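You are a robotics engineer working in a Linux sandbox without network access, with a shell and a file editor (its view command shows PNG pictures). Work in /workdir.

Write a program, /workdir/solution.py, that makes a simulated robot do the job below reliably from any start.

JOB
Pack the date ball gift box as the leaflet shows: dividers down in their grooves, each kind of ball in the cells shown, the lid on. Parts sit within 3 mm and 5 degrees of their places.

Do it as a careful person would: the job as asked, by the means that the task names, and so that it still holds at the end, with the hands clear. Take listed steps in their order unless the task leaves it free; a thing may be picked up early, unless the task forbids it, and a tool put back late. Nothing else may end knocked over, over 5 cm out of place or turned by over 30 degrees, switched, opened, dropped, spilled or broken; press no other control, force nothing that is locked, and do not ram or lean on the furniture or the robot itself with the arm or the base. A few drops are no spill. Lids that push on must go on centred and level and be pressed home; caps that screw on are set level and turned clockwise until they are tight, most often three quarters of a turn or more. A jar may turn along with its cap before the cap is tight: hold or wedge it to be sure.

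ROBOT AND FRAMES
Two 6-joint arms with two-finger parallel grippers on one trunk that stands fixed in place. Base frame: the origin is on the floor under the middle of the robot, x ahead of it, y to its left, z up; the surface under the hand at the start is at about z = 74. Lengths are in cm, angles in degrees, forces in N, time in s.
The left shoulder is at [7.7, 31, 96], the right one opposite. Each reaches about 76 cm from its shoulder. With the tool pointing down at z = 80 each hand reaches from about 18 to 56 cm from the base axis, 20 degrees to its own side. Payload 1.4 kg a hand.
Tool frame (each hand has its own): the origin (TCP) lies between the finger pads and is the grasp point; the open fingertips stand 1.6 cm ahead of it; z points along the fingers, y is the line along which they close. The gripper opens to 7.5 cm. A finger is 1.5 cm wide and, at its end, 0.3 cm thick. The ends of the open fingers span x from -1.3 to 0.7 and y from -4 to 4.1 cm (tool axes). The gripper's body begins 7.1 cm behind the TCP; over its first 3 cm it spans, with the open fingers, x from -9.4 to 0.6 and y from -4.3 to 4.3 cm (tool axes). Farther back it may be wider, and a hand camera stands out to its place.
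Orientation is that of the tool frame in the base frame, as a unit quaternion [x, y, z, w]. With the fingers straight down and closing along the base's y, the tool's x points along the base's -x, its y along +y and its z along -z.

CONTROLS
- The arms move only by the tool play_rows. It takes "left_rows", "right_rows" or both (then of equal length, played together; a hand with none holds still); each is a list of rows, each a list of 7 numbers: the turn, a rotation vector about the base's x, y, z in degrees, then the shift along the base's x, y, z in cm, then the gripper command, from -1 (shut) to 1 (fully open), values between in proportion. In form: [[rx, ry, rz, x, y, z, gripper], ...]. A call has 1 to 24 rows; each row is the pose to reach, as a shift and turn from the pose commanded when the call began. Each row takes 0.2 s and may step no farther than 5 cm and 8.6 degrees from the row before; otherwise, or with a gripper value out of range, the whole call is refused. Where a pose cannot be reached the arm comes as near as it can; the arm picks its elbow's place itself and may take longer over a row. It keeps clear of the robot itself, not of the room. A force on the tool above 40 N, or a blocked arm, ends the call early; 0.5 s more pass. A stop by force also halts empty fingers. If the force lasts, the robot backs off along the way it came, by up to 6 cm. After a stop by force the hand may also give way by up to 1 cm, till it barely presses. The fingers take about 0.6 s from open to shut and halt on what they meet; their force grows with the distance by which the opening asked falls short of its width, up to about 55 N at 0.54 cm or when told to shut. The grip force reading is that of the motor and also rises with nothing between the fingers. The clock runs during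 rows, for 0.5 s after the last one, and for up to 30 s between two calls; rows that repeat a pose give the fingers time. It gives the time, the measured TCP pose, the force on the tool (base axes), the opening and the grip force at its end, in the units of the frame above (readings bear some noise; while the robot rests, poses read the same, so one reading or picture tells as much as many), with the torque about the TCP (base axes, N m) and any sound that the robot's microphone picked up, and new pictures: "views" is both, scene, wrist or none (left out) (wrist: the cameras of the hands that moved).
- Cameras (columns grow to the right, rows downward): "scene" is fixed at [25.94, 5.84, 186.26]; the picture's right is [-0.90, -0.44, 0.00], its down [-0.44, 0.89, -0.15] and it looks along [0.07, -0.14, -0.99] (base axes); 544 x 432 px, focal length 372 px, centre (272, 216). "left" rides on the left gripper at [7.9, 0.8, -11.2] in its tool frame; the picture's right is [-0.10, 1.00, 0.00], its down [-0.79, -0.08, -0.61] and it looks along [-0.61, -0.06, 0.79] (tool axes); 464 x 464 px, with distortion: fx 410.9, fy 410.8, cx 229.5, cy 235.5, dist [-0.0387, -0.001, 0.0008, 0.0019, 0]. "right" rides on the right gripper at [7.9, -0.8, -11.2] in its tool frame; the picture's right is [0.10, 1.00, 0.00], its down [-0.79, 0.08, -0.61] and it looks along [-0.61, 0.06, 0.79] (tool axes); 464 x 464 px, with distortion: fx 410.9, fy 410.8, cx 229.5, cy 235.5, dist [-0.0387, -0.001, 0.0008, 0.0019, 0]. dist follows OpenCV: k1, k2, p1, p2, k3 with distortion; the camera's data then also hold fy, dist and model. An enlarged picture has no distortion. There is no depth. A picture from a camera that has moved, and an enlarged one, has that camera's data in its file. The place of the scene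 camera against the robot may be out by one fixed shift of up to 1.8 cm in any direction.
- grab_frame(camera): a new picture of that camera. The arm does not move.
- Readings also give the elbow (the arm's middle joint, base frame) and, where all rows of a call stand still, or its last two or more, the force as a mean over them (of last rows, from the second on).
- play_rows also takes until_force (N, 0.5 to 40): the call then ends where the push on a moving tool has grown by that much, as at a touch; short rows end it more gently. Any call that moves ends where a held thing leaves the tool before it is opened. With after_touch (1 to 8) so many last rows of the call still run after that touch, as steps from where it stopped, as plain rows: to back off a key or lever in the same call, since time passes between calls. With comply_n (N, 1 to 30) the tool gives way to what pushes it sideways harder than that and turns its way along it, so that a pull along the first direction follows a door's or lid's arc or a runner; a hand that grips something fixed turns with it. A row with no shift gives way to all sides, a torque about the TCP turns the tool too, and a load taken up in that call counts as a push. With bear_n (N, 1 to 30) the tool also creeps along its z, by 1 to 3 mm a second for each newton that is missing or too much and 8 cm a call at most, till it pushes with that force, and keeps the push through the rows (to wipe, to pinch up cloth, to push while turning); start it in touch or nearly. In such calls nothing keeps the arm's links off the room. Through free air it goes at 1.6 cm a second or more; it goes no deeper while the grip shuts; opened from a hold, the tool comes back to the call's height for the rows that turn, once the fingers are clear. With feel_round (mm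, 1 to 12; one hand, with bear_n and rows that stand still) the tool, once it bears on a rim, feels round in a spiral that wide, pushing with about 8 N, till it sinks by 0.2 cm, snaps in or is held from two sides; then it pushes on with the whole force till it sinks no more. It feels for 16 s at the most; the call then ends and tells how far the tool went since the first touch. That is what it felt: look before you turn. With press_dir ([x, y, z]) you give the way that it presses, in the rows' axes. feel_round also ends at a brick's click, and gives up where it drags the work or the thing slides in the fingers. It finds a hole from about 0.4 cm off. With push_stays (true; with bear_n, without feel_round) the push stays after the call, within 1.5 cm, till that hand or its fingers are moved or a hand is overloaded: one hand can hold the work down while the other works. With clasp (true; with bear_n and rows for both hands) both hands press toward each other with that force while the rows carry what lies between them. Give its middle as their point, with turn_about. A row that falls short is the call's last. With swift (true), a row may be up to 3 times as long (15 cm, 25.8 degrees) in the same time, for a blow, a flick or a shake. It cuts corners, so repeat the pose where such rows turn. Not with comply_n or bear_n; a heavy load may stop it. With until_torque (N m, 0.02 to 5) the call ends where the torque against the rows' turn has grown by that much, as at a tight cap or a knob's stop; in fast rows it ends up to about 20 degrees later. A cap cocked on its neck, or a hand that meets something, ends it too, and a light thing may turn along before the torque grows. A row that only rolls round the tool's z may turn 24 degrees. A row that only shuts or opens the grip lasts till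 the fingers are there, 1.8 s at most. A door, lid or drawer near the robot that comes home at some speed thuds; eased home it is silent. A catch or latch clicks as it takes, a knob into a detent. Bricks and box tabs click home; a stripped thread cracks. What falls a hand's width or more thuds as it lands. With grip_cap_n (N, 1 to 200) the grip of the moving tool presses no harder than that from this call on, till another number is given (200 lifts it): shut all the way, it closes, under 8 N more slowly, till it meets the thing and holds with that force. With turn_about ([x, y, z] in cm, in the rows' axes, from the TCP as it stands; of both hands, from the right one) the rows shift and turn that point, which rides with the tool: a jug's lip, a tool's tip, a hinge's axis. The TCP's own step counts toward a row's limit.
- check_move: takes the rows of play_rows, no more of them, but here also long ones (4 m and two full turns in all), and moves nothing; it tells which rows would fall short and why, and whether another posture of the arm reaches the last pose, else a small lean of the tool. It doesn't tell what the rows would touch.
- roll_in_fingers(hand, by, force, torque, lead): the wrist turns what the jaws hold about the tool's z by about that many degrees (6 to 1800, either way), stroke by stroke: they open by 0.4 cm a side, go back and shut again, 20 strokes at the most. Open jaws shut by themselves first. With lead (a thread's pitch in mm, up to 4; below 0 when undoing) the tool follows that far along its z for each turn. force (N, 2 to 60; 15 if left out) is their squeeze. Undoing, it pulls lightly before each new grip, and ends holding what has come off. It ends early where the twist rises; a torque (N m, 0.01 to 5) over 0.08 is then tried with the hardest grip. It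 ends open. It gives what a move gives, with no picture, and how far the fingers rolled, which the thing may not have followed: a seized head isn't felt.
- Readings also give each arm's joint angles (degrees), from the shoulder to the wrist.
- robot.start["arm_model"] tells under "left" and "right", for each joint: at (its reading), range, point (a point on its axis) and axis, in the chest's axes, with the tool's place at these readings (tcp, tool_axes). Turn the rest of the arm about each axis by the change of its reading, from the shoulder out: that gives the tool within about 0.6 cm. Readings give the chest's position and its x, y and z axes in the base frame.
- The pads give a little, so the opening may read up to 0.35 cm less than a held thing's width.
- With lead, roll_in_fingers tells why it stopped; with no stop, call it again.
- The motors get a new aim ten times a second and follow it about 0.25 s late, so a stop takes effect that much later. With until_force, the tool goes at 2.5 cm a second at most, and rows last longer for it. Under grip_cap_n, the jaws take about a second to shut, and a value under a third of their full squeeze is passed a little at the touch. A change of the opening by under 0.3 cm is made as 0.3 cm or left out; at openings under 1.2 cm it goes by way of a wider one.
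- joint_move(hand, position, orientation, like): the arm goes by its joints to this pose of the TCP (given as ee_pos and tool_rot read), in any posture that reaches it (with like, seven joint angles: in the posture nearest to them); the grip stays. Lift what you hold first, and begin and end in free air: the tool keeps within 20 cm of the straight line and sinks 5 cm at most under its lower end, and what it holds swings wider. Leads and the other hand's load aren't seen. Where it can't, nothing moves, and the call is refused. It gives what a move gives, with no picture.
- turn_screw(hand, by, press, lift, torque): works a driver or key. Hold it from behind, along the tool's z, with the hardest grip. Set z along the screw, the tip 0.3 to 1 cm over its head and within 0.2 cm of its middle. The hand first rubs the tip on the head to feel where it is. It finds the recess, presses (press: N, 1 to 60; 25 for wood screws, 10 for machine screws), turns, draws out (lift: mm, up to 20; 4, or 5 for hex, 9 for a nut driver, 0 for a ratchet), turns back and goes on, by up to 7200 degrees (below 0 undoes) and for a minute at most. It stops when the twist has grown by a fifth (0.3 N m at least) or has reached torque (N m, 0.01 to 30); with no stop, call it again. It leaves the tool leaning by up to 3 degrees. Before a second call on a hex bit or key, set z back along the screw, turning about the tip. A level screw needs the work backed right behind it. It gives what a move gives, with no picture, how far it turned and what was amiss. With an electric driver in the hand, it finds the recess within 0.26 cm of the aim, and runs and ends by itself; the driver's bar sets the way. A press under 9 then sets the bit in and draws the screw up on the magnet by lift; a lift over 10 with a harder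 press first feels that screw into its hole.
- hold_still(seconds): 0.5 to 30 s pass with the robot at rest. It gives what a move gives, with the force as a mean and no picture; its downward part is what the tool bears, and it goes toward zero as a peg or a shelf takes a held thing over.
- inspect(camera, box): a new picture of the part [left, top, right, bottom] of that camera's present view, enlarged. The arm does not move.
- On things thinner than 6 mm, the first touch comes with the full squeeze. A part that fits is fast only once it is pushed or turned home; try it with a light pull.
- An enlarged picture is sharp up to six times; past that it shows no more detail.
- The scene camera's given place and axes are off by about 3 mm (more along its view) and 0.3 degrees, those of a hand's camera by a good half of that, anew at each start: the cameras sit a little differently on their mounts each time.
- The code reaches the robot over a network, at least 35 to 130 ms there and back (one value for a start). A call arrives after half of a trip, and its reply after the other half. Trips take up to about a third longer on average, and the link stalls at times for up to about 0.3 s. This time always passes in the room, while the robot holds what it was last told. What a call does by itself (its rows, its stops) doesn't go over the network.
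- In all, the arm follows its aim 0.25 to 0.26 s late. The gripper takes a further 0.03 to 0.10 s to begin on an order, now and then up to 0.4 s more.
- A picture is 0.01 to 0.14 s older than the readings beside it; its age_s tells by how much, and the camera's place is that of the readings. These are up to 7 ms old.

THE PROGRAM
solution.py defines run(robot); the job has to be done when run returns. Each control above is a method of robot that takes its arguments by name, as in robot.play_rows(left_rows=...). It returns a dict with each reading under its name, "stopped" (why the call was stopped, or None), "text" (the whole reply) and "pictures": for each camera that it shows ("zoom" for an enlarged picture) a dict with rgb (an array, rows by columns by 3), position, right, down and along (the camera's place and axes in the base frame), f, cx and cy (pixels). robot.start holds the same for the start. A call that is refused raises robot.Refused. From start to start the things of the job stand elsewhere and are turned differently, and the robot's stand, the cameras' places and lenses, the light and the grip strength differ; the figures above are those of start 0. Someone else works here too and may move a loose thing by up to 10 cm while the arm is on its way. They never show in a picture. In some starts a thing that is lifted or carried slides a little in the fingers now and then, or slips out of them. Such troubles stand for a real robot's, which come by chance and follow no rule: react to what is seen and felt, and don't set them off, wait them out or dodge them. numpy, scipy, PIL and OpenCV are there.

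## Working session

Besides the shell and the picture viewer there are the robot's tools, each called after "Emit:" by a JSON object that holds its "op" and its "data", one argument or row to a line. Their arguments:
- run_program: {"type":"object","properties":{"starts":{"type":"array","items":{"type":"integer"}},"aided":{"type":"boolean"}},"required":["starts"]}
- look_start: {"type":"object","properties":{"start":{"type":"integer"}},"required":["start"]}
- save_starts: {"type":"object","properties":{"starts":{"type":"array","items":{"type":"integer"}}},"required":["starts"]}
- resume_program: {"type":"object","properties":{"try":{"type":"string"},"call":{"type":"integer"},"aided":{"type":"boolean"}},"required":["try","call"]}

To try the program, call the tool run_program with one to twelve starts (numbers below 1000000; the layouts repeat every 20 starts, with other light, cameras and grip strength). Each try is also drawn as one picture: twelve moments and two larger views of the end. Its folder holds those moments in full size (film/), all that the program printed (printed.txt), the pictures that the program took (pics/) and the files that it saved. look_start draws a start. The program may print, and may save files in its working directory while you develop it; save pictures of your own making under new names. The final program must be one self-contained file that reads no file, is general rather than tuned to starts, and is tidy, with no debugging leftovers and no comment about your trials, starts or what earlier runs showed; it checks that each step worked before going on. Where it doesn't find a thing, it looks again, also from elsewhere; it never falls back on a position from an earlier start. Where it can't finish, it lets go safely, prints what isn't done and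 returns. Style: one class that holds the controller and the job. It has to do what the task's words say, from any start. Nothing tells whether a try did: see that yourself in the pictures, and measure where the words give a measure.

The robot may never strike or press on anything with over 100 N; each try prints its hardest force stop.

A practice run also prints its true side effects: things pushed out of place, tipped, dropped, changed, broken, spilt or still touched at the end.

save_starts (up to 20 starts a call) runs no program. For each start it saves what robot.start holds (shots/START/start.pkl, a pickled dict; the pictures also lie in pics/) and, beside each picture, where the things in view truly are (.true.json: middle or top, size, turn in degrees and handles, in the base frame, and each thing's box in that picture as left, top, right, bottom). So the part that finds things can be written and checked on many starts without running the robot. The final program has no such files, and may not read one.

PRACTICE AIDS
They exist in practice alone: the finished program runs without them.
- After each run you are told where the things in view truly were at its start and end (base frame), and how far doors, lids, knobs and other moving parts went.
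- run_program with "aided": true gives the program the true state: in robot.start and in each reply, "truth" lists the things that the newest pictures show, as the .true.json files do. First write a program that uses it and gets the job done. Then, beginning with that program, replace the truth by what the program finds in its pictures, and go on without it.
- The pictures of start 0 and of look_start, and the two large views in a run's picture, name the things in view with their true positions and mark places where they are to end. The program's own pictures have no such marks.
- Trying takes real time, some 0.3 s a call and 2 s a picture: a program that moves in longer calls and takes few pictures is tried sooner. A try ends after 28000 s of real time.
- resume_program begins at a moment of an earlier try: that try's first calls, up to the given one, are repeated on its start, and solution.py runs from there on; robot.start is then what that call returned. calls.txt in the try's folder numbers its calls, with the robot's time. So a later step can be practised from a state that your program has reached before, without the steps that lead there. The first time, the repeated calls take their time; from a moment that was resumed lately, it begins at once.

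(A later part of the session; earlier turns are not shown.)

```bash
cd /workdir && ls && wc -l src/*.py && cat src/a_geometry.py src/b_models.py
```

```text
__pycache__
an1.py
an2.py
an3.py
an4.py
an5.py
build.py
dev.py
devtail.py
exp1.py
fitlib.py
kin.py
lib.py
mod.py
mont.py
pics
runs
shots
solution.py
src
start0
t1.py
t2.py
t_scene.py
v
vis.py
  186 src/a_geometry.py
  109 src/b_models.py
  261 src/c_vision.py
   26 src/d_setup.py
  220 src/e_arms.py
  124 src/f_job.py
  926 total
"""Pack the date ball gift box: dividers, balls by the leaflet's key, lid.

Each part is a model made of blocks, fitted to the edges in the pictures. The fit also tells where
the hands truly are, so every close move is steered by what the cameras see. While one hand sets a
divider or the lid, the other hand's camera watches from the side. Lengths are in cm, angles in degrees.
"""
from itertools import product
from types import SimpleNamespace as Bag

import cv2
import numpy as np
from scipy.spatial.transform import Rotation as Rot

TABLE_Z = 74.0
PITCH, FLOOR, RIM = 4.6, 0.8, 3.0                # the box: cell size, height of its floor and its rim
CARD_HEIGHT, LONG_HALF, SHORT_HALF = 2.2, 14.0, 4.8
RACK_TOP, RACK_PITCH = 1.2, 3.09
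LID_HEIGHT, KNOB_HEIGHT, LID_REST = 4.0, 2.2, 0.9
BALL_RADIUS = 1.65
FULL_OPENING, FINGER_TIP = 7.5, 1.6
PLAIN, WOOD, RED, BLANK = range(4)               # what a block is made of; BLANK only hides things
STEP_NEEDED = np.array([0.13, 0.10, 0.10])       # least step of redness, warmth, brightness at an edge
JOINTS = [0, 1, 3, 4, 5, 6]
SHOULDER = 1                                     # the joint that raises and lowers the hand most exactly
JOINT_DRAG = np.array([0.22, 0.8, 0.48, 0.5, 0.55, 0.36])       # first guess of each joint's dead band
JOINT_SCATTER = np.array([0.07, 0.06, 0.13, 0.15, 0.13, 0.11])  # how exactly each joint can be set
JOINT_RUN_UP = np.array([0.3, 0.3, 0.4, 0.7, 0.6, 0.5])         # the shortest move that ends so exactly
JOINT_STIFFNESS = np.array([80, 80, 80, 10, 10, 10])            # N m per radian
UP = np.array([0.0, 0.0, 1.0])

# How far a fit may move a body: turns about, then shifts along, its own axes.
HAND_SLACK = (2.0, 2.0, 2.0, 0.6, 0.6, 0.6)
RESTING_SLACK = (0.01, 0.01, 0.7, 0.3, 0.3, 0.005)
RACKED_SLACK = (2.0, 0.1, 0.6, 0.2, 0.06, 0.01)
SEATED_SLACK = (1.0, 0.1, 0.3, 0.07, 0.04, 0.02)
PINCHED_SLACK = (0.5, 3.0, 0.5, 0.4, 0.15, 0.4)
LOOSE_SLACK = (4.0, 4.0, 3.0, 0.5, 0.5, 0.5)


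# ---------------------------------------------------------------- geometry

def frame(pos=(0, 0, 0), yaw=0.0, pitch=0.0, roll=0.0):
    T = np.eye(4)
    T[:3, :3] = Rot.from_euler("ZYX", [yaw, pitch, roll], degrees=True).as_matrix()
    T[:3, 3] = pos
    return T


def tool_frame(pos, yaw=0.0, tilt=0.0):
    """Fingers down, leaning forward by tilt in the direction yaw, with the camera behind them."""
    return frame(pos, yaw, 180 - tilt)


def turn(rotvec):
    return cv2.Rodrigues(np.radians(np.asarray(rotvec, float)))[0]


def inv(T):
    return np.linalg.inv(T)


def apply(T, points):
    return np.asarray(points, float) @ T[:3, :3].T + T[:3, 3]


def gap(A, B):
    """Turn and shift that take pose A to pose B, in the outer axes."""
    return np.r_[Rot.from_matrix(B[:3, :3] @ A[:3, :3].T).as_rotvec(degrees=True), B[:3, 3] - A[:3, 3]]


def moved(T, step):
    M = np.eye(4)
    M[:3, :3] = turn(step[:3]) @ T[:3, :3]
    M[:3, 3] = T[:3, 3] + step[3:]
    return M


def raised(T, height):
    return frame(height * UP) @ T


def yaw_of(T):
    return np.degrees(np.arctan2(T[1, 0], T[0, 0]))


def bearing(vector):
    return np.degrees(np.arctan2(vector[1], vector[0]))


def wrap(angle, period=360):
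    return (angle + period / 2) % period - period / 2


def norm(v):
    return np.linalg.norm(v, axis=-1)


def unit(v):
    return v / np.maximum(norm(v), 1e-9)[..., None]


def forward(arm, q):
    """Tool pose, Jacobian (per degree) and joint places of an arm at these joint angles."""
    R, p = arm.chest[:3, :3], arm.chest[:3, 3]
    axes, places = [], []
    for axis, point, angle in zip(arm.axes, arm.points, q - arm.zero):
        axes.append(R @ axis)
        places.append(R @ point + p)
        R = R @ turn(axis * angle)
        p = places[-1] - R @ point
    T = np.eye(4)
    T[:3, :3], T[:3, 3] = R @ arm.tool[:3, :3], R @ arm.tool[:3, 3] + p
    axes, places = np.array(axes), np.array(places)
    return T, np.vstack([axes.T, np.radians(1) * np.cross(axes, T[:3, 3] - places).T]), places


def inverse(arm, goal, q, margin=2.0):
    """Joint angles for a pose, and by how much it is missed. The place counts for more than the turn."""
    weight = np.array([1, 1, 1, 5, 5, 5])
    low, high = arm.limits[:, 0] + margin, arm.limits[:, 1] - margin
    q = np.clip(q, low, high)
    for _ in range(40):
        T, J, _ = forward(arm, q)
        miss, J = gap(T, goal) * weight, J * weight[:, None]
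        step = np.linalg.solve(J.T @ J + 1e-3 * np.eye(6), J.T @ miss)
        J = J * ~(((q <= low) & (step < 0)) | ((q >= high) & (step > 0)))
        step = np.linalg.solve(J.T @ J + 1e-3 * np.eye(6), J.T @ miss)
        q = np.clip(q + step * min(1, 20 / max(np.abs(step).max(), 1e-9)), low, high)
        if np.abs(step).max() < 1e-3:
            break
    return q, norm(miss)


def arm_spheres(arm, q):
    """Centres and radii of spheres that cover an arm from its elbow on."""
    T, _, places = forward(arm, q)
    hand = apply(T, [(0, 0, -0.5), (-2.5, 0, -4), (-1.5, 0, -8.5), (-7, 0, -8.5), (-4.4, 0, -14), (7.9, 0, -11.2)])
    links = np.vstack([np.linspace(places[2], places[3], 5), places[4]])
    return np.vstack([hand, links]), np.array([3.5, 4.5, 5, 5, 5, 3] + [5] * 6)



def tip_frame(pos, yaw=0.0, tilt=0.0):
    """The tool's pose when the fingertips are at pos."""
    return tool_frame(pos, yaw, tilt) @ frame((0, 0, -FINGER_TIP))


def paced(start, poses):
    """The same poses, with more put between those that lie too far apart for a row."""
    rows = []
    for T in poses:
        step = gap(start, T)
        n = int(max(norm(step[:3]) / 8.2, norm(step[3:]) / 4.6)) + 1
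        rows += [moved(start, step * k / n) for k in range(1, n + 1)]
        start = T
    return rows


def rest_angles(arm, goal):
    """Joint angles from which a pose is best sought: the elbow up, the arm swung toward it."""
    side, radial = np.sign(arm.axes[0][2]), bearing(goal[:3, 3] - arm.base)
    return np.array([side * radial, 35, 75, 60, 90, side * wrap(radial - bearing(goal[:3, 1]) + 90)])


def swing(arm, T):
    return np.kron(np.eye(2), frame(yaw=bearing(T[:3, 3] - arm.base))[:3, :3])


def true_pose(arm, read):
    """Where the hand is when its motors read this pose. The error swings round with the arm."""
    return moved(read, swing(arm, read) @ arm.bias)


def read_pose(arm, true):
    read = true
    for _ in range(3):
        read = moved(true, -swing(arm, read) @ arm.bias)
    return read


def viewpoint(arm, target, heading, elevation, distance):
    """The pose of a hand whose camera has the target in the upper part of its picture, clear of the fingers."""
    sight = arm.hand.mount[:3, :3] @ unit(np.array([0, -0.3, 1]))
    T = tool_frame((0, 0, 0), heading, 90 - elevation - np.degrees(np.arctan2(-sight[0], sight[2])))
    T[:3, 3] = target - T[:3, :3] @ (arm.hand.mount[:3, 3] + distance * sight)
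    return T

# ---------------------------------------------------------------- models of the parts

def block(x, y, z, stuff, bevel=0.0):
    return [min(x), min(y), min(z), max(x), max(y), max(z), stuff, bevel]


def make_shape(blocks, step=0.8):
    """A model made of blocks, with points strung along those edges that are edges of the whole."""
    blocks = np.array(blocks, float)
    rows = []
    for b, a in product(blocks, range(3)):
        length = b[3 + a] - b[a]
        if b[6] == BLANK or length < 0.22:
            continue
        n = max(1, round(length / (step if length > 3 else step / 2)))
        for signs, k in product(product((-1, 1), repeat=2), range(n)):
            outward = np.insert(signs, a, 0)
            point = (b[:3] + b[3:6] + outward * (b[3:6] - b[:3])) / 2
            point[a] = b[a] + length * (k + 0.5) / n
            rows.append([*point, *np.eye(3)[a], *outward, length / n, b[6], b[7]])
    rows = np.array(rows).reshape(-1, 12)
    points, axes, outward = rows[:, :3], rows[:, 3:6], rows[:, 6:9]
    across, filled = np.cross(axes, outward), 0
    for probe in (outward, -outward, across, -across):
        p = (points + 0.01 * probe)[:, None]
        within = ((p > blocks[:, :3]) & (p < blocks[:, 3:6])).all(2)
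        filled = filled + (within & (blocks[:, 6] == rows[:, 10:11])).any(1)
    rows = rows[filled % 2 == 1]
    return Bag(blocks=blocks, points=rows[:, :3], axes=rows[:, 3:6], outward=rows[:, 6:9], span=rows[:, 9],
               stuff=rows[:, 10], bevel=rows[:, 11])


def between(half, cuts, width):
    """The stretches that remain of -half..half when slots of this width are cut at these places."""
    ends = [-half] + [c + s * width / 2 for c in cuts for s in (-1, 1)] + [half]
    return list(zip(ends[::2], ends[1::2]))


def box_shape():
    blocks = [block((-5.8, 5.8), (-15, 15), (0, FLOOR), WOOD, 0.1)]
    for s in (-1, 1):
        blocks += [block((s * 4.9, s * 5.3), (-14.5, 14.5), (FLOOR, RIM), WOOD, 0.05),
                   block((-4.9, 4.9), (s * 14.1, s * 14.5), (FLOOR, RIM), WOOD, 0.05)]
        for z, width in (((FLOOR, RIM - 0.2), 0.42), ((RIM - 0.2, RIM), 0.62)):
            blocks += [block((s * 4.6, s * 4.9), y, z, WOOD) for y in between(14.1, PITCH * np.arange(-2, 3), width)]
            blocks += [block(x, (s * 13.8, s * 14.1), z, WOOD) for x in between(4.6, [0], width)]
    return make_shape(blocks)


def divider_shape(long):
    """Along x, standing on z = 0. The long one has five slots from above, a short one has one from below."""
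    half, cuts = (LONG_HALF, PITCH * np.arange(-2, 3)) if long else (SHORT_HALF, [0])
    layers = [((0, 1.07), [], 0), ((1.07, 2.0), cuts, 0.42), ((2.0, CARD_HEIGHT), cuts, 0.62)]
    shape = make_shape([block(x, (-0.145, 0.145), z if long else CARD_HEIGHT - np.array(z), RED)
                        for z, slots, width in layers for x in between(half, slots, width)], 0.6)
    shape.ends = np.array([(-half, 0, 0), (half, 0, 0)])
    return shape


def rack_shape():
    middle = -2.5 * RACK_PITCH
    blocks = [block((-14.85, 14.85), (middle - 9.38, middle + 9.38), (0, RACK_TOP), WOOD, 0.3)]
    for s, y in product((-1, 1), between(9.25, RACK_PITCH * np.arange(-2.5, 3), 0.6)):
        blocks.append(block((s * 2.2, s * 3.4), middle + np.array(y), (RACK_TOP, RACK_TOP + 0.7), WOOD))
    return make_shape(blocks)


def lid_shape():
    top = LID_HEIGHT
    blocks = [block((-5.73, 5.73), (-0.8, 0.8), (top, top + 0.03), WOOD),
              block((-1.3, 1.3), (-1.3, 1.3), (top, top + KNOB_HEIGHT), BLANK)]
    for s in (-1, 1):
        blocks += [block((s * 5.4, s * 5.7), (-14.9, 14.9), (0, top), RED),
                   block((-5.4, 5.4), (s * 14.6, s * 14.9), (0, top), RED),
                   block((s * 4.2, s * 5.4), (-14.6, 14.6), (top - 0.3, top), RED),
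                   block((-4.2, 4.2), (s * 13.4, s * 14.6), (top - 0.3, top), RED),
                   block((s * 5.7, s * 5.73), (-0.8, 0.8), (0, top), WOOD)]
    return make_shape(blocks)


def gripper_hulls(width, own):
    """Corners of convex pieces that cover a gripper, in its tool frame."""
    sections = [(1.9, -1.0, 0.8, 0.5), (-1.6, -3.0, 1.1, 1.15), (-5.2, -5.4, 1.5, 2.8), (-7.1, -9.4, 1.6, 3.1)]
    hulls = [[(x, s * (width / 2 + y), z) for z, front, back, thick in pair for x in (front, back) for y in (-0.2, thick)]
             for s in (-1, 1) for pair in zip(sections, sections[1:])]
    hulls.append(list(product((-9.4, -0.5 if own else 1.6), (-5.2, 5.2), (-6.6, -10.2))))
    return hulls if own else hulls + [list(product((-8, -1), (-3.5, 3.5), (-10, -22))),
                                      list(product((-1, 10), (-3, 3), (-9, -14)))]


def body(name, shape, local, parent=None, slack=None):
    """Something with a pose, which may ride on another body."""
    return Bag(name=name, shape=shape, local=local, parent=parent, slack=slack)


def pose_of(thing):
    return thing.local if thing.parent is None else pose_of(thing.parent) @ thing.local


def rides_on(thing, other):
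    return thing is other or (thing.parent is not None and rides_on(thing.parent, other))


def attach(thing, parent, slack):
    pose = pose_of(thing)
    thing.parent, thing.slack = parent, slack
    thing.local = pose if parent is None else inv(pose_of(parent)) @ pose
```

```bash
cd /workdir && cat src/c_vision.py src/d_setup.py
```

```text
# ---------------------------------------------------------------- pictures

def camera_frame(picture):
    T = np.eye(4)
    T[:3, :3] = Rot.from_matrix(np.c_[picture["right"], picture["down"], picture["along"]]).as_matrix()
    T[:3, 3] = picture["position"]
    return T


def make_view(picture, eye, hands=()):
    """A picture, with the body that its camera rides on and the hands that may block its sight."""
    view = Bag(rgb=np.asarray(picture["rgb"], np.float32), eye=eye, hands=hands, dist=picture.get("dist"),
               f=np.array([picture["f"], picture.get("fy", picture["f"])], float),
               centre=np.array([picture["cx"], picture["cy"]]) - 0.5)
    return aimed(view)


def aimed(view):
    """Bring the camera's pose and the mask of the grippers up to date."""
    view.pose = pose_of(view.eye) @ view.eye.mount
    view.blind = np.zeros(view.rgb.shape[:2], np.uint8)
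    for hand in view.hands:
        for corners in gripper_hulls(hand.width, hand is view.eye):
            pixels, depth = project(view, apply(hand.local, corners))
            if depth.min() > 1:
                cv2.fillConvexPoly(view.blind, cv2.convexHull(pixels.astype(np.int32)), 255)
    return view


def project(view, points):
    """Pixels and depths of points given in the base frame."""
    p = (np.asarray(points, float) - view.pose[:3, 3]) @ view.pose[:3, :3]
    xy = p[..., :2] / np.maximum(p[..., 2:], 0.01)
    if view.dist is not None:
        k1, k2, p1, p2 = view.dist[:4]
        x, y = np.clip(xy[..., 0], -1.5, 1.5), np.clip(xy[..., 1], -1.5, 1.5)
        r2 = x * x + y * y
        k = 1 + k1 * r2 + k2 * r2 * r2
        xy = np.stack([x * k + 2 * p1 * x * y + p2 * (r2 + 2 * x * x),
                       y * k + 2 * p2 * x * y + p1 * (r2 + 2 * y * y)], -1)
    return xy * view.f + view.centre, p[..., 2]


def rays(view, pixels):
    xy = (np.asarray(pixels, float).reshape(-1, 2) - view.centre) / view.f
    if view.dist is not None:
        xy = cv2.undistortPoints(xy[:, None], np.eye(3), np.asarray(view.dist, float))[:, 0]
    return unit(np.c_[xy, np.ones(len(xy))] @ view.pose[:3, :3].T)


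def at_height(view, pixels, z):
    eye, sight = view.pose[:3, 3], rays(view, pixels)
    return eye + sight * ((z - eye[2]) / np.minimum(sight[:, 2], -1e-3))[:, None]


def inside(view, pixels, margin=0):
    h, w = view.rgb.shape[:2]
    return ((pixels >= margin) & (pixels <= np.array([w - 1, h - 1]) - margin)).all(-1)


def sample(image, pixels):
    flat = np.clip(pixels.reshape(-1, 2), -9, 9999).astype(np.float32)
    grid = np.vstack([flat, np.zeros((1024 - len(flat) % 1024, 2), np.float32)]).reshape(-1, 1024, 2)
    out = cv2.remap(image, grid, None, cv2.INTER_LINEAR, borderMode=cv2.BORDER_REPLICATE)
    return out.reshape((-1,) + image.shape[2:])[:len(flat)].reshape(pixels.shape[:-1] + image.shape[2:])


def tones(rgb):
    """Redness, warmth and log brightness of colours."""
    r, g, b = rgb[..., 0] + 4, rgb[..., 1] + 4, rgb[..., 2] + 4
    return np.stack([(r - g) / (r + g), (r - b) / (r + b), np.log(r + g + b)], -1)


def is_red(t):
    return (t[..., 0] > 0.3) & (t[..., 1] < t[..., 0] + 0.08)


def is_wood(t):
    return (t[..., 1] > 0.14) & (t[..., 1] > t[..., 0] + 0.06)


def cast(origin, dirs, parts):
    """What rays meet first: the distance, the stuff, and the axis of the face."""
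    dist, stuff, face = np.full(len(dirs), 1e3), np.full(len(dirs), PLAIN), np.full(len(dirs), 2)
    for part in parts:
        pose, b = pose_of(part), part.shape.blocks.astype(np.float32)
        o, d = apply(inv(pose), origin).astype(np.float32), (dirs @ pose[:3, :3]).astype(np.float32)
        d = 1 / np.where(np.abs(d) < 1e-7, 1e-7, d)
        t0, t1 = d * (b[:, :3].min(0) - o), d * (b[:, 3:6].max(0) - o)
        some = np.flatnonzero(np.minimum(t0, t1).max(1) < np.maximum(t0, t1).min(1))
        t0, t1 = (d[some].T[:, :, None] * (corner - o).T[:, None] for corner in (b[:, :3], b[:, 3:6]))
        near = np.minimum(t0, t1)
        enter = near.max(0)
        enter = np.where((enter < np.maximum(t0, t1).min(0)) & (enter > 0), enter, 1e4)
        rows, first = np.arange(len(some)), enter.argmin(1)
        hit = enter[rows, first] < dist[some]
        rows, first, some = rows[hit], first[hit], some[hit]
        dist[some], stuff[some], face[some] = enter[rows, first], b[first, 6], near[:, rows, first].argmax(0)
    return dist, stuff, face


def subset(bag, keep):
    return Bag(**{name: value[keep] for name, value in vars(bag).items()})


def edges(view, parts):
    """The edges that a view should show, and the step of tone expected across each."""
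    eye, found = view.pose[:3, 3], []
    for i, part in enumerate(parts):
        s, pose = part.shape, pose_of(part)
        sight = unit(s.points - apply(inv(pose), eye))
        side = np.cross(sight, s.axes)
        facing = (sight * s.outward < 0).sum(1)
        outline = unit(side) * np.sign((side * s.outward).sum(1))[:, None]
        rounded = s.points + s.bevel[:, None] * (np.where(facing[:, None] == 1, outline, unit(s.outward)) - s.outward)
        e = Bag(sharp=apply(pose, s.points), point=apply(pose, rounded), side=unit(side) @ pose[:3, :3].T,
                along=s.axes @ pose[:3, :3].T, span=s.span, own=s.stuff, part=np.full(len(side), i))
        found.append(subset(e, (facing > 0) & (norm(side) > 0.15)))
    e = Bag(**{name: np.concatenate([vars(f)[name] for f in found]) for name in vars(found[0])})
    e.pixel, e.depth = project(view, e.point)
    e = subset(e, inside(view, e.pixel, 4) & (e.depth > 3) & (sample(view.blind, e.pixel) == 0))
    e = subset(e, cast(eye, unit(e.sharp - eye), parts)[0] > norm(e.sharp - eye) - 0.06)
    e.scale, far = view.f[0] / e.depth, norm(e.sharp - eye)
    off = e.side * np.maximum(0.04, 1.2 / e.scale)[:, None]
    (d0, s0, f0), (d1, s1, f1) = (cast(eye, unit(e.sharp + s * off - eye), parts) for s in (-1, 1))
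    seen = ((d0 < far + 0.6) & (s0 == e.own)) | ((d1 < far + 0.6) & (s1 == e.own))
    seen &= (np.minimum(d0, d1) > far - 0.6) & (s0 != BLANK) & (s1 != BLANK)
    recess = (f0 == f1) & (f0 != 2) & (s0 == WOOD) & (np.abs(d0 - d1) > 0.22)
    e.tone = np.select([(s0 == RED) != (s1 == RED), s0 != s1, (f0 != f1) | recess], [0, 1, 2], -1)
    e.sign = np.select([e.tone == 0, e.tone == 1, recess], [2 * (s1 == RED) - 1, 2 * (s1 == WOOD) - 1, np.sign(d0 - d1)],
                       1 * (f1 == 2) - 1 * (f0 == 2))
    e.stuff = np.c_[s0, s1]
    e = subset(e, seen & (e.tone >= 0))
    tangent = (project(view, e.point + 0.05 * e.along)[0] - e.pixel) / 0.05
    e.normal = unit(tangent)[:, ::-1] * [1, -1]
    e.normal *= np.sign(((project(view, e.point + 0.05 * e.side)[0] - e.pixel) * e.normal).sum(1))[:, None]
    e.half = unit(tangent) * np.minimum(0.35 * e.span * norm(tangent), 9)[:, None]
    return e


def measure(view, e, reach):
    """Up to three offsets across each edge, within reach, where the picture has the expected step."""
    r = int(np.clip(reach * np.median(e.scale), 2, 60)) + 3
    across, rows = np.arange(-r, r + 1), np.arange(len(e.pixel))
    line = e.pixel[:, None] + across[None, :, None] * e.normal[:, None]
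    colour = sample(view.rgb, line[:, :, None] + np.linspace(-1, 1, 7)[:, None] * e.half[:, None, None]).mean(2)
    slope = norm(colour[:, 2:] - colour[:, :-2])
    before, at, after = slope[:, 1:-3], slope[:, 2:-2], slope[:, 3:-1]
    t = tones(colour)
    sides = t[:, 1:-5], t[:, 5:-1]
    step = (sides[1] - sides[0])[rows, :, e.tone]
    step = np.where(e.sign[:, None] == 0, np.abs(step), step * e.sign[:, None]) / STEP_NEEDED[e.tone, None]
    good = (at > before) & (at >= after) & (at > 5) & (step > 1) & inside(view, line[:, 3:-3], 3)
    good &= sample(view.blind, line[:, 3:-3]) == 0
    for side, other, stuff in zip(sides, sides[::-1], e.stuff.T[:, :, None]):
        good &= np.select([stuff == RED, stuff == WOOD, e.tone[:, None] == 1],
                          [is_red(side), is_wood(side), side[..., 1] < 0.55 * other[..., 1]], True)
    offset = across[3:-3] + 0.5 * (before - after) / np.minimum(before - 2 * at + after, -1e-6)
    merit = np.where(good, at * np.minimum(step, 2), 0)
    best = np.argsort(-merit, axis=1)[:, :3]
    merit, offset = merit[rows[:, None], best], offset[rows[:, None], best]
    return np.where(merit > 0.3 * merit[:, :1], offset, 1e3)


def fit(views, parts, reaches, rigid=False):
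    """Move the parts and the cameras, each within its slack, till the models lie on the pictures' edges.

    With rigid, the parts that ride on the first stay as they are on it.
    Each part is told how many of its edge points were found, and what share of the expected ones that is.
    """
    free = [view.eye for view in views] + (parts[:1] if rigid else parts)
    bodies = list({id(b): b for b in free if b.slack is not None}.values())
    start = [b.local.copy() for b in bodies]
    stiff = np.diag(1 / np.concatenate([b.slack for b in bodies]) ** 2)
    for part in parts:
        part.found, part.share = 0, 0.0
    for reach in reaches:
        rows = []
        for view in views:
            e = edges(aimed(view), parts)
            e = subset(e, (e.tone < 2) | (reach < 0.4) | ((e.span < 0.65) & (reach < 1.2)))
            if not len(e.pixel):
                continue
            offsets = measure(view, e, reach)
            lateral = ((e.pixel - view.centre) / view.f * e.normal).sum(1)
            pull = np.c_[e.normal, -lateral] * e.scale[:, None] @ view.pose[:3, :3].T
            columns = []
            for b in bodies:
                T = pose_of(b)
                share = np.array([rides_on(p, b) for p in parts], float)[e.part] - rides_on(view.eye, b)
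                twist = np.radians(1) * np.cross(e.point - T[:3, 3], pull)
                columns.append(share[:, None] * np.c_[twist @ T[:3, :3], pull @ T[:3, :3]])
            rows.append((np.hstack(columns), offsets, e.scale, e.part, e.tone))
        if not rows:
            return
        J, offsets, scale, owner, tone = (np.concatenate(column) for column in zip(*rows))
        drift = np.concatenate([gap(np.eye(4), inv(T) @ b.local) for b, T in zip(bodies, start)])
        x = np.zeros(len(drift))
        for shrink in (1.5, 1.2, 1.0, 0.8, 0.65, 0.5, 0.4, 0.4):
            miss = offsets - (J @ x)[:, None]
            miss = miss[np.arange(len(miss)), np.abs(miss).argmin(1)]
            weight = np.clip(1 - (miss / np.maximum(reach * shrink * scale, 1.2)) ** 2, 0, 1) ** 2
            weight /= 0.5 ** 2 + (max(0.03, 0.3 * reach) * scale) ** 2
            x = np.linalg.solve(J.T @ (J * weight[:, None]) + stiff, J.T @ (weight * (miss + J @ x)) - stiff @ drift)
        for b, step in zip(bodies, x.reshape(-1, 6)):
            b.local = b.local @ moved(np.eye(4), step)
    for i, part in enumerate(parts):
        counted = (owner == i) & ((tone < 2) | (part.name == "box"))
        part.found = int((counted & (weight > 0)).sum())
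        part.share = part.found / max(counted.sum(), 1)
    for view in views:
        aimed(view)


def step_maps(view, spread):
    """For redness and warmth and twelve directions: whether the picture has such a step close by."""
    t = tones(cv2.GaussianBlur(view.rgb, (0, 0), 0.8))
    kernel = cv2.getStructuringElement(cv2.MORPH_ELLIPSE, (2 * spread + 1,) * 2)
    maps = []
    for k, kind in enumerate((is_red(t), is_wood(t))):
        dx, dy = (cv2.Sobel(np.ascontiguousarray(t[..., k]), cv2.CV_32F, *order) for order in ((1, 0), (0, 1)))
        strength = np.clip(np.hypot(dx, dy) / (3 * STEP_NEEDED[k]) - 0.4, 0, 1)
        strength *= cv2.dilate(kind.astype(np.uint8), np.ones((5, 5), np.uint8))
        angle = np.degrees(np.arctan2(dy, dx))
        for direction in range(0, 360, 30):
            near = cv2.dilate(strength * (np.abs(wrap(angle - direction)) < 27), kernel)
            maps.append(cv2.GaussianBlur(near, (0, 0), 0.5 * spread))
    return np.array(maps)


def seek(view, parts, span, swing, step=0.7, taken=()):
    """Level poses of a group of parts, within span and swing of the first one's, that suit the outlines best."""
    pose = pose_of(parts[0])
    e = edges(aimed(view), parts)
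    e = subset(e, e.tone < 2)
    if len(e.pixel) < 15:
        return []
    e = subset(e, np.unique(np.linspace(0, len(e.pixel) - 1, 140).astype(int)))
    maps = step_maps(view, int(np.clip(0.5 * step * np.median(e.scale), 1, 12)))
    shifts = np.array(list(product(np.arange(-span, span + 1e-6, step), repeat=2)))
    shifts = np.c_[shifts, np.zeros(len(shifts))]
    for other, radius in taken:
        shifts = shifts[norm(pose[:2, 3] + shifts[:, :2] - other[:2]) > radius]
    results = []
    for yaw in np.linspace(-swing, swing, 2 * int(swing / (4 * step)) + 3):
        about = frame(pose[:3, 3], yaw) @ frame(-pose[:3, 3])
        points = apply(about, e.point)
        tangent = project(view, apply(about, e.point + 0.05 * e.along))[0] - project(view, points)[0]
        angle = bearing((e.normal * e.sign[:, None]).T) + bearing(tangent.T) - bearing(e.half.T)
        pixel = project(view, points + shifts[:, None])[0]
        within = inside(view, pixel)
        x, y = np.moveaxis(np.where(within[..., None], pixel + 0.5, 0).astype(int), -1, 0)
        score = (maps[12 * e.tone + np.round(angle / 30).astype(int) % 12, y, x] * within).mean(1)
        results += [(score[k], frame(shifts[k]) @ about @ pose) for k in np.argsort(-score)[:40]]
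    best = []
    for score, T in sorted(results, key=lambda result: -result[0]):
        if len(best) < 3 and all(norm(T[:3, 3] - other[:3, 3]) > 1.5 for _, other in best):
            best.append((score, T))
    return best


# ---------------------------------------------------------------- the robot

def sense(arm, reply):
    """Take in an arm's readings. The place of the tool is given more finely than the joint angles."""
    q = np.array(reply[arm.name + "_joint angles"])[JOINTS]
    T, J, _ = forward(arm, q)
    arm.q = q + np.linalg.pinv(J[3:]) @ (reply[arm.name + "_ee_pos"] - T[:3, 3])
    arm.read = forward(arm, arm.q)[0]
    arm.hand.local, arm.hand.width = true_pose(arm, arm.read), reply[arm.name + "_grip_width"]


def make_arm(start, name):
    model, picture = start["arm_model"][name], start["pictures"][name]
    chest, tool = frame(start["chest position"]), frame(model["tcp"])
    chest[:3, :3] = np.array(start["chest axes"]).T
    tool[:3, :3] = Rot.from_matrix(np.array(model["tool_axes"]).T).as_matrix()
    axes, points, zero, limits = (np.array(model[key], float)[JOINTS] for key in ("axis", "point", "at", "range"))
    arm = Bag(name=name, chest=chest, tool=tool, axes=unit(axes), points=points, zero=zero, limits=limits,
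              base=apply(chest, points[0]), hand=body(name, None, None, slack=HAND_SLACK), opening=FULL_OPENING,
              adrift=False, sag=np.zeros(6), drag=JOINT_DRAG, site="park", bias=np.zeros(6), biases={})
    sense(arm, start)
    arm.hand.mount = inv(arm.read) @ camera_frame(picture)
    arm.command, arm.lens = arm.read, make_view(picture, arm.hand)
    return arm
```

```bash
cd /workdir && cat src/e_arms.py
```

```text
class Packer:
    """The controller and the job."""

    def __init__(self, robot):
        self.robot = robot
        self.left, self.right = self.arms = [make_arm(robot.start, name) for name in ("left", "right")]
        self.box = body("box", box_shape(), frame((38, -5, TABLE_Z)), slack=RESTING_SLACK)
        self.lid = body("lid", lid_shape(), frame((55, -5, TABLE_Z + LID_REST)), slack=RESTING_SLACK)
        self.rack = body("rack", rack_shape(), frame((39, -28, TABLE_Z)), slack=RESTING_SLACK)
        self.dividers = [body("short divider" if k else "long divider", divider_shape(k == 0),
                              frame((0, -k * RACK_PITCH, RACK_TOP)), self.rack, RACKED_SLACK) for k in range(6)]

    # ------------------------------------------------------------ moving

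    def note(self, reply):
        for arm in self.arms:
            sense(arm, reply)
        return reply

    def play(self, arm, poses, **options):
        """Command these poses, a row each. Tells whether they were played to the end."""
        while len(poses):
            rows = [[*map(float, gap(arm.command, T)), 2 * arm.opening / FULL_OPENING - 1] for T in poses[:24]]
            reply = self.note(self.robot.play_rows(**{arm.name + "_rows": rows}, views="none", **options))
            arm.command, poses = poses[:24][-1], poses[24:]
            if reply["stopped"] or "out of reach" in reply["text"]:
                arm.command, arm.adrift = arm.read, True
                return False
        return True

    def grip(self, arm, opening, force=200):
        arm.opening = opening
        self.play(arm, [arm.command] * (8 if force < 8 else 3), grip_cap_n=force)

    def drive(self, arm, path, free):
        """Take the joints along a path. Each is led by its dead band, which free moves measure."""
        heading, commands = np.zeros(6), []
        for last, q in zip([arm.q, *path], path):
            heading = np.where(np.abs(q - last) > 0.015, np.sign(q - last), heading)
            commands.append(q + arm.sag + heading * arm.drag)
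        poses = [forward(arm, q)[0] for q in commands + [commands[-1]] * 2]
        if not self.play(arm, paced(arm.command, poses)):
            return False
        error = path[-1] - arm.q
        if free and arm.adrift:
            arm.command, arm.adrift = forward(arm, commands[-1] - error)[0], False
        elif free and np.abs(error).max() < 1.5:
            arm.sag = 0.97 * arm.sag + 0.3 * np.clip(error, -0.6, 0.6)
            arm.drag = np.clip(arm.drag + 0.2 * heading * np.clip(error, -0.4, 0.4), 0.1, 1.6)
        return True

    def move(self, arm, goals, pace=2.5, free=True):
        """Straight lines through these poses of the hand, easing in at the last."""
        poses, last = [], arm.read
        for goal in goals:
            goal = read_pose(arm, goal)
            step = gap(last, goal)
            n = int(max(norm(step[3:]), norm(step[:3]) / 2.2) / pace) + 1
            poses += [moved(last, step * k / n) for k in range(1, n + 1)]
            last = goal
        poses[-1:] = [moved(last, -step / n * share) for share in (0.5, 0.2, 0.07, 0)]
        path = [arm.q]
        for T in poses:
            path.append(inverse(arm, T, path[-1])[0])
        return self.drive(arm, path[1:], free)

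    def shift_joints(self, arm, step, free=True):
        """A small move of some joints. Those that have too short a way take a run-up."""
        heading = np.sign(step)
        heading[SHOULDER] = abs(heading[SHOULDER])
        run = heading * np.maximum(heading * step, JOINT_RUN_UP)
        path = [step - run] * 3 * bool(np.abs(step - run).max() > 0.01)
        path += [step - run * share ** 2 for share in np.linspace(1, 0, 9)[1:]]
        return self.drive(arm, arm.q + np.array(path), free)

    def nudge(self, arm, goal, points, free=True):
        """A fine move that brings these points of the hand where the goal has them, with as few joints as will do."""
        J, now = forward(arm, arm.q)[1], apply(arm.hand.local, points)
        effect = np.vstack([J[3:] + np.radians(1) * np.cross(J[:3].T, r).T for r in now - arm.hand.local[:3, 3]])
        weight = np.r_[np.tile([1, 1, 0.5], len(now)), [0.03] * 3]
        effect = np.vstack([effect, J[:3]]) * weight[:, None]
        wanted = np.r_[(apply(goal, points) - now).ravel(), gap(arm.hand.local, goal)[:3]] * weight
        options = []
        for used in product((0, 1), repeat=6):
            step = np.linalg.lstsq(effect * used, wanted, rcond=None)[0] * used
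            scatter = ((effect * used * (JOINT_SCATTER + 0.04 * np.abs(step))) ** 2).sum()
            options.append((norm(effect @ step - wanted) ** 2 + 0.7 * scatter, step))
        return self.shift_joints(arm, min(options[1:], key=lambda option: option[0])[1], free)

    def bear(self, arm, force, point):
        """Push straight down at a point: each joint is led by as much as its share of the load bends it."""
        J = forward(arm, arm.q)[1]
        lever = (point - arm.hand.local[:3, 3]) / 100
        torques = np.degrees(J[3:].T @ -UP) / 100 + J[:3].T @ np.cross(lever, -UP)
        lead = np.degrees(force * torques / JOINT_STIFFNESS)
        start, goal = inverse(arm, arm.command, arm.q, -5)[0], arm.q + arm.sag + lead
        return self.play(arm, paced(arm.command, [forward(arm, q)[0] for q in np.linspace(start, goal, 5)[[1, 2, 3, 4, 4, 4]]]))

    def relax(self, arm):
        return self.bear(arm, 0, arm.hand.local[:3, 3])

    def travel(self, arm, goal, site, height=88.0):
        """Rise, cross to another site at a safe height, and sink to the goal."""
        hand = arm.hand.local
        up = read_pose(arm, raised(hand, max(0, height - hand[2, 3])))
        arm.site, arm.bias = site, arm.biases.get(site, arm.bias)
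        arm.hand.local = true_pose(arm, arm.read)
        return self.move(arm, [true_pose(arm, up), raised(goal, max(0, height - goal[2, 3])), goal], 3.0)

    def park(self, arm):
        side = 1 if arm is self.left else -1
        self.travel(arm, tool_frame((25, 52 * side, 100)), "park", 98)

    def miss(self, arm, goal):
        """How far the arm falls short of a pose."""
        return inverse(arm, read_pose(arm, goal), rest_angles(arm, goal), 4.0)[1]

    def clearance(self, arm, goal, other_goal):
        """The gap between the arms when this one is at its goal and the other at the other."""
        other = self.left if arm is self.right else self.right
        (a, ra), (b, rb) = (arm_spheres(one, inverse(one, T, rest_angles(one, T))[0])
                            for one, T in ((arm, goal), (other, other_goal)))
        return (norm(a[:, None] - b) - ra[:, None] - rb).min()

    def least_tilt(self, arm, poses_at, tilts=(0, 5, 10, 15, 20, 25, 30, 35, 40)):
        """The least forward lean of the fingers at which all of these poses are within reach, or None."""
        return next((t for t in tilts if all(self.miss(arm, T) < 0.3 for T in poses_at(t))), None)

    # ------------------------------------------------------------ looking

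    def view_of(self, arm, picture):
        arm.read = camera_frame(picture) @ inv(arm.hand.mount)
        arm.q, arm.hand.local = inverse(arm, arm.read, arm.q, -5)[0], true_pose(arm, arm.read)
        return make_view(picture, arm.hand, [a.hand for a in self.arms])

    def snap(self, arm):
        return self.view_of(arm, self.robot.grab_frame(camera=arm.name)["pictures"][arm.name])

    def zoom(self, arm, points, margin=1.5):
        """An enlarged picture of these points, with a margin in cm."""
        camera = aimed(arm.lens)
        pixels, depth = project(camera, points)
        half = min(np.ptp(pixels, axis=0).max() / 2 + margin * camera.f[0] / depth.min(), 231)
        middle = np.clip((pixels.min(0) + pixels.max(0)) / 2, half, 463 - half)
        reply = self.robot.inspect(camera=arm.name, box=[int(v) for v in np.r_[middle - half, middle + half]])
        return self.view_of(arm, reply["pictures"]["zoom"])

    def with_load(self, part):
        """A part and the dividers that stand in it."""
        return [part] + [d for d in self.dividers if d.parent is part]

    def settle(self, views, parts, reaches=(1.0, 0.5, 0.25, 0.15), least=0.5):
        """Fit models to pictures. Where the first part is well matched, learn from that where the hands are."""
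        bodies = parts + [view.eye for view in views]
        before = [b.local for b in bodies]
        fit(views, parts, reaches)
        if parts[0].share < least or parts[0].found < 15:
            for b, local in zip(bodies, before):
                b.local = local
            return False
        for arm in self.arms:
            if any(view.eye is arm.hand for view in views):
                arm.bias = arm.biases[arm.site] = swing(arm, arm.read).T @ gap(arm.read, arm.hand.local)
        return True

    def recognise(self, arm, part):
        """Find a part in the hand's picture. A small offset is the hand's error, a large one a moved part."""
        view, parts, expected = self.snap(arm), self.with_load(part), part.local
        hand, doubt = arm.hand.local, 2.0 if arm.site in arm.biases else 6.0
        for span, turn_by, step in ((5, 6, 0.7), (13, 35, 1.0)):
            share, relative = 0, None
            for _, pose in seek(aimed(view), parts, span, turn_by, step):
                part.local = pose
                fit([view], parts, (1.6, 1.0, 0.5, 0.25), rigid=True)
                if part.share > share:
                    share, relative = part.share, inv(arm.hand.local) @ part.local
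                part.local, arm.hand.local = expected, hand
            if share > 0.6:
                seen = hand @ relative
                if norm(seen[:2, 3] - expected[:2, 3]) > doubt or abs(yaw_of(seen) - yaw_of(expected)) > 1 + doubt:
                    part.local = frame((*seen[:2, 3], expected[2, 3]), yaw_of(seen))
                arm.hand.local = part.local @ inv(relative)
                if self.settle([view], parts, (0.3, 0.15), 0.55):
                    return True
                part.local, arm.hand.local = expected, hand
        return False

    def overview(self, parts):
        """Place these parts roughly by the scene camera, with the arms out of its way."""
        for arm in self.arms:
            self.park(arm)
        picture = self.robot.grab_frame(camera="scene")["pictures"]["scene"]
        view = make_view(picture, Bag(local=camera_frame(picture), parent=None, slack=None, mount=np.eye(4)))
        taken = [(p.local[:3, 3], 11) for p in (self.lid, self.rack, self.box) if not any(p is q for q in parts)]
        for part in parts:
            for span, turn_by, step in ((20, 24, 1.0), (2.1, 4, 0.5)):
                for _, pose in seek(view, self.with_load(part), span, turn_by, step, taken)[:1]:
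                    part.local = pose
            taken.append((part.local[:3, 3], 11))

    def outlook(self, arm, target, angles, other_goal=None):
        """The first pose within reach from which the camera sees the target, of (bearing, elevation, range)."""
        poses = [viewpoint(arm, target, *a) for a in angles]
        costs = [max(self.miss(arm, T), 0.3) + (other_goal is not None and max(0, 3 - self.clearance(arm, T, other_goal)))
                 for T in poses]
        return poses[int(np.argmin(costs))]

    def find(self, arm, part, centre=(0, 0, 2)):
        """Look at a whole part, from elsewhere too if need be, so that the hand knows where it is."""
        for attempt, (side, rise, distance) in enumerate([(0, 60, 35), (0, 62, 44), (25, 55, 38), (-25, 50, 38)]):
            if attempt == 2:
                self.overview([part])
            target = apply(part.local, centre)
            radial = bearing(target - arm.base)
            angles = [(side + share * radial, rise - low, distance) for low in (0, 10, 20) for share in (0, 0.5, 1)]
            self.travel(arm, self.outlook(arm, target, angles), part.name)
            if self.recognise(arm, part):
                return
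        raise RuntimeError(f"the {part.name} was not found")
```

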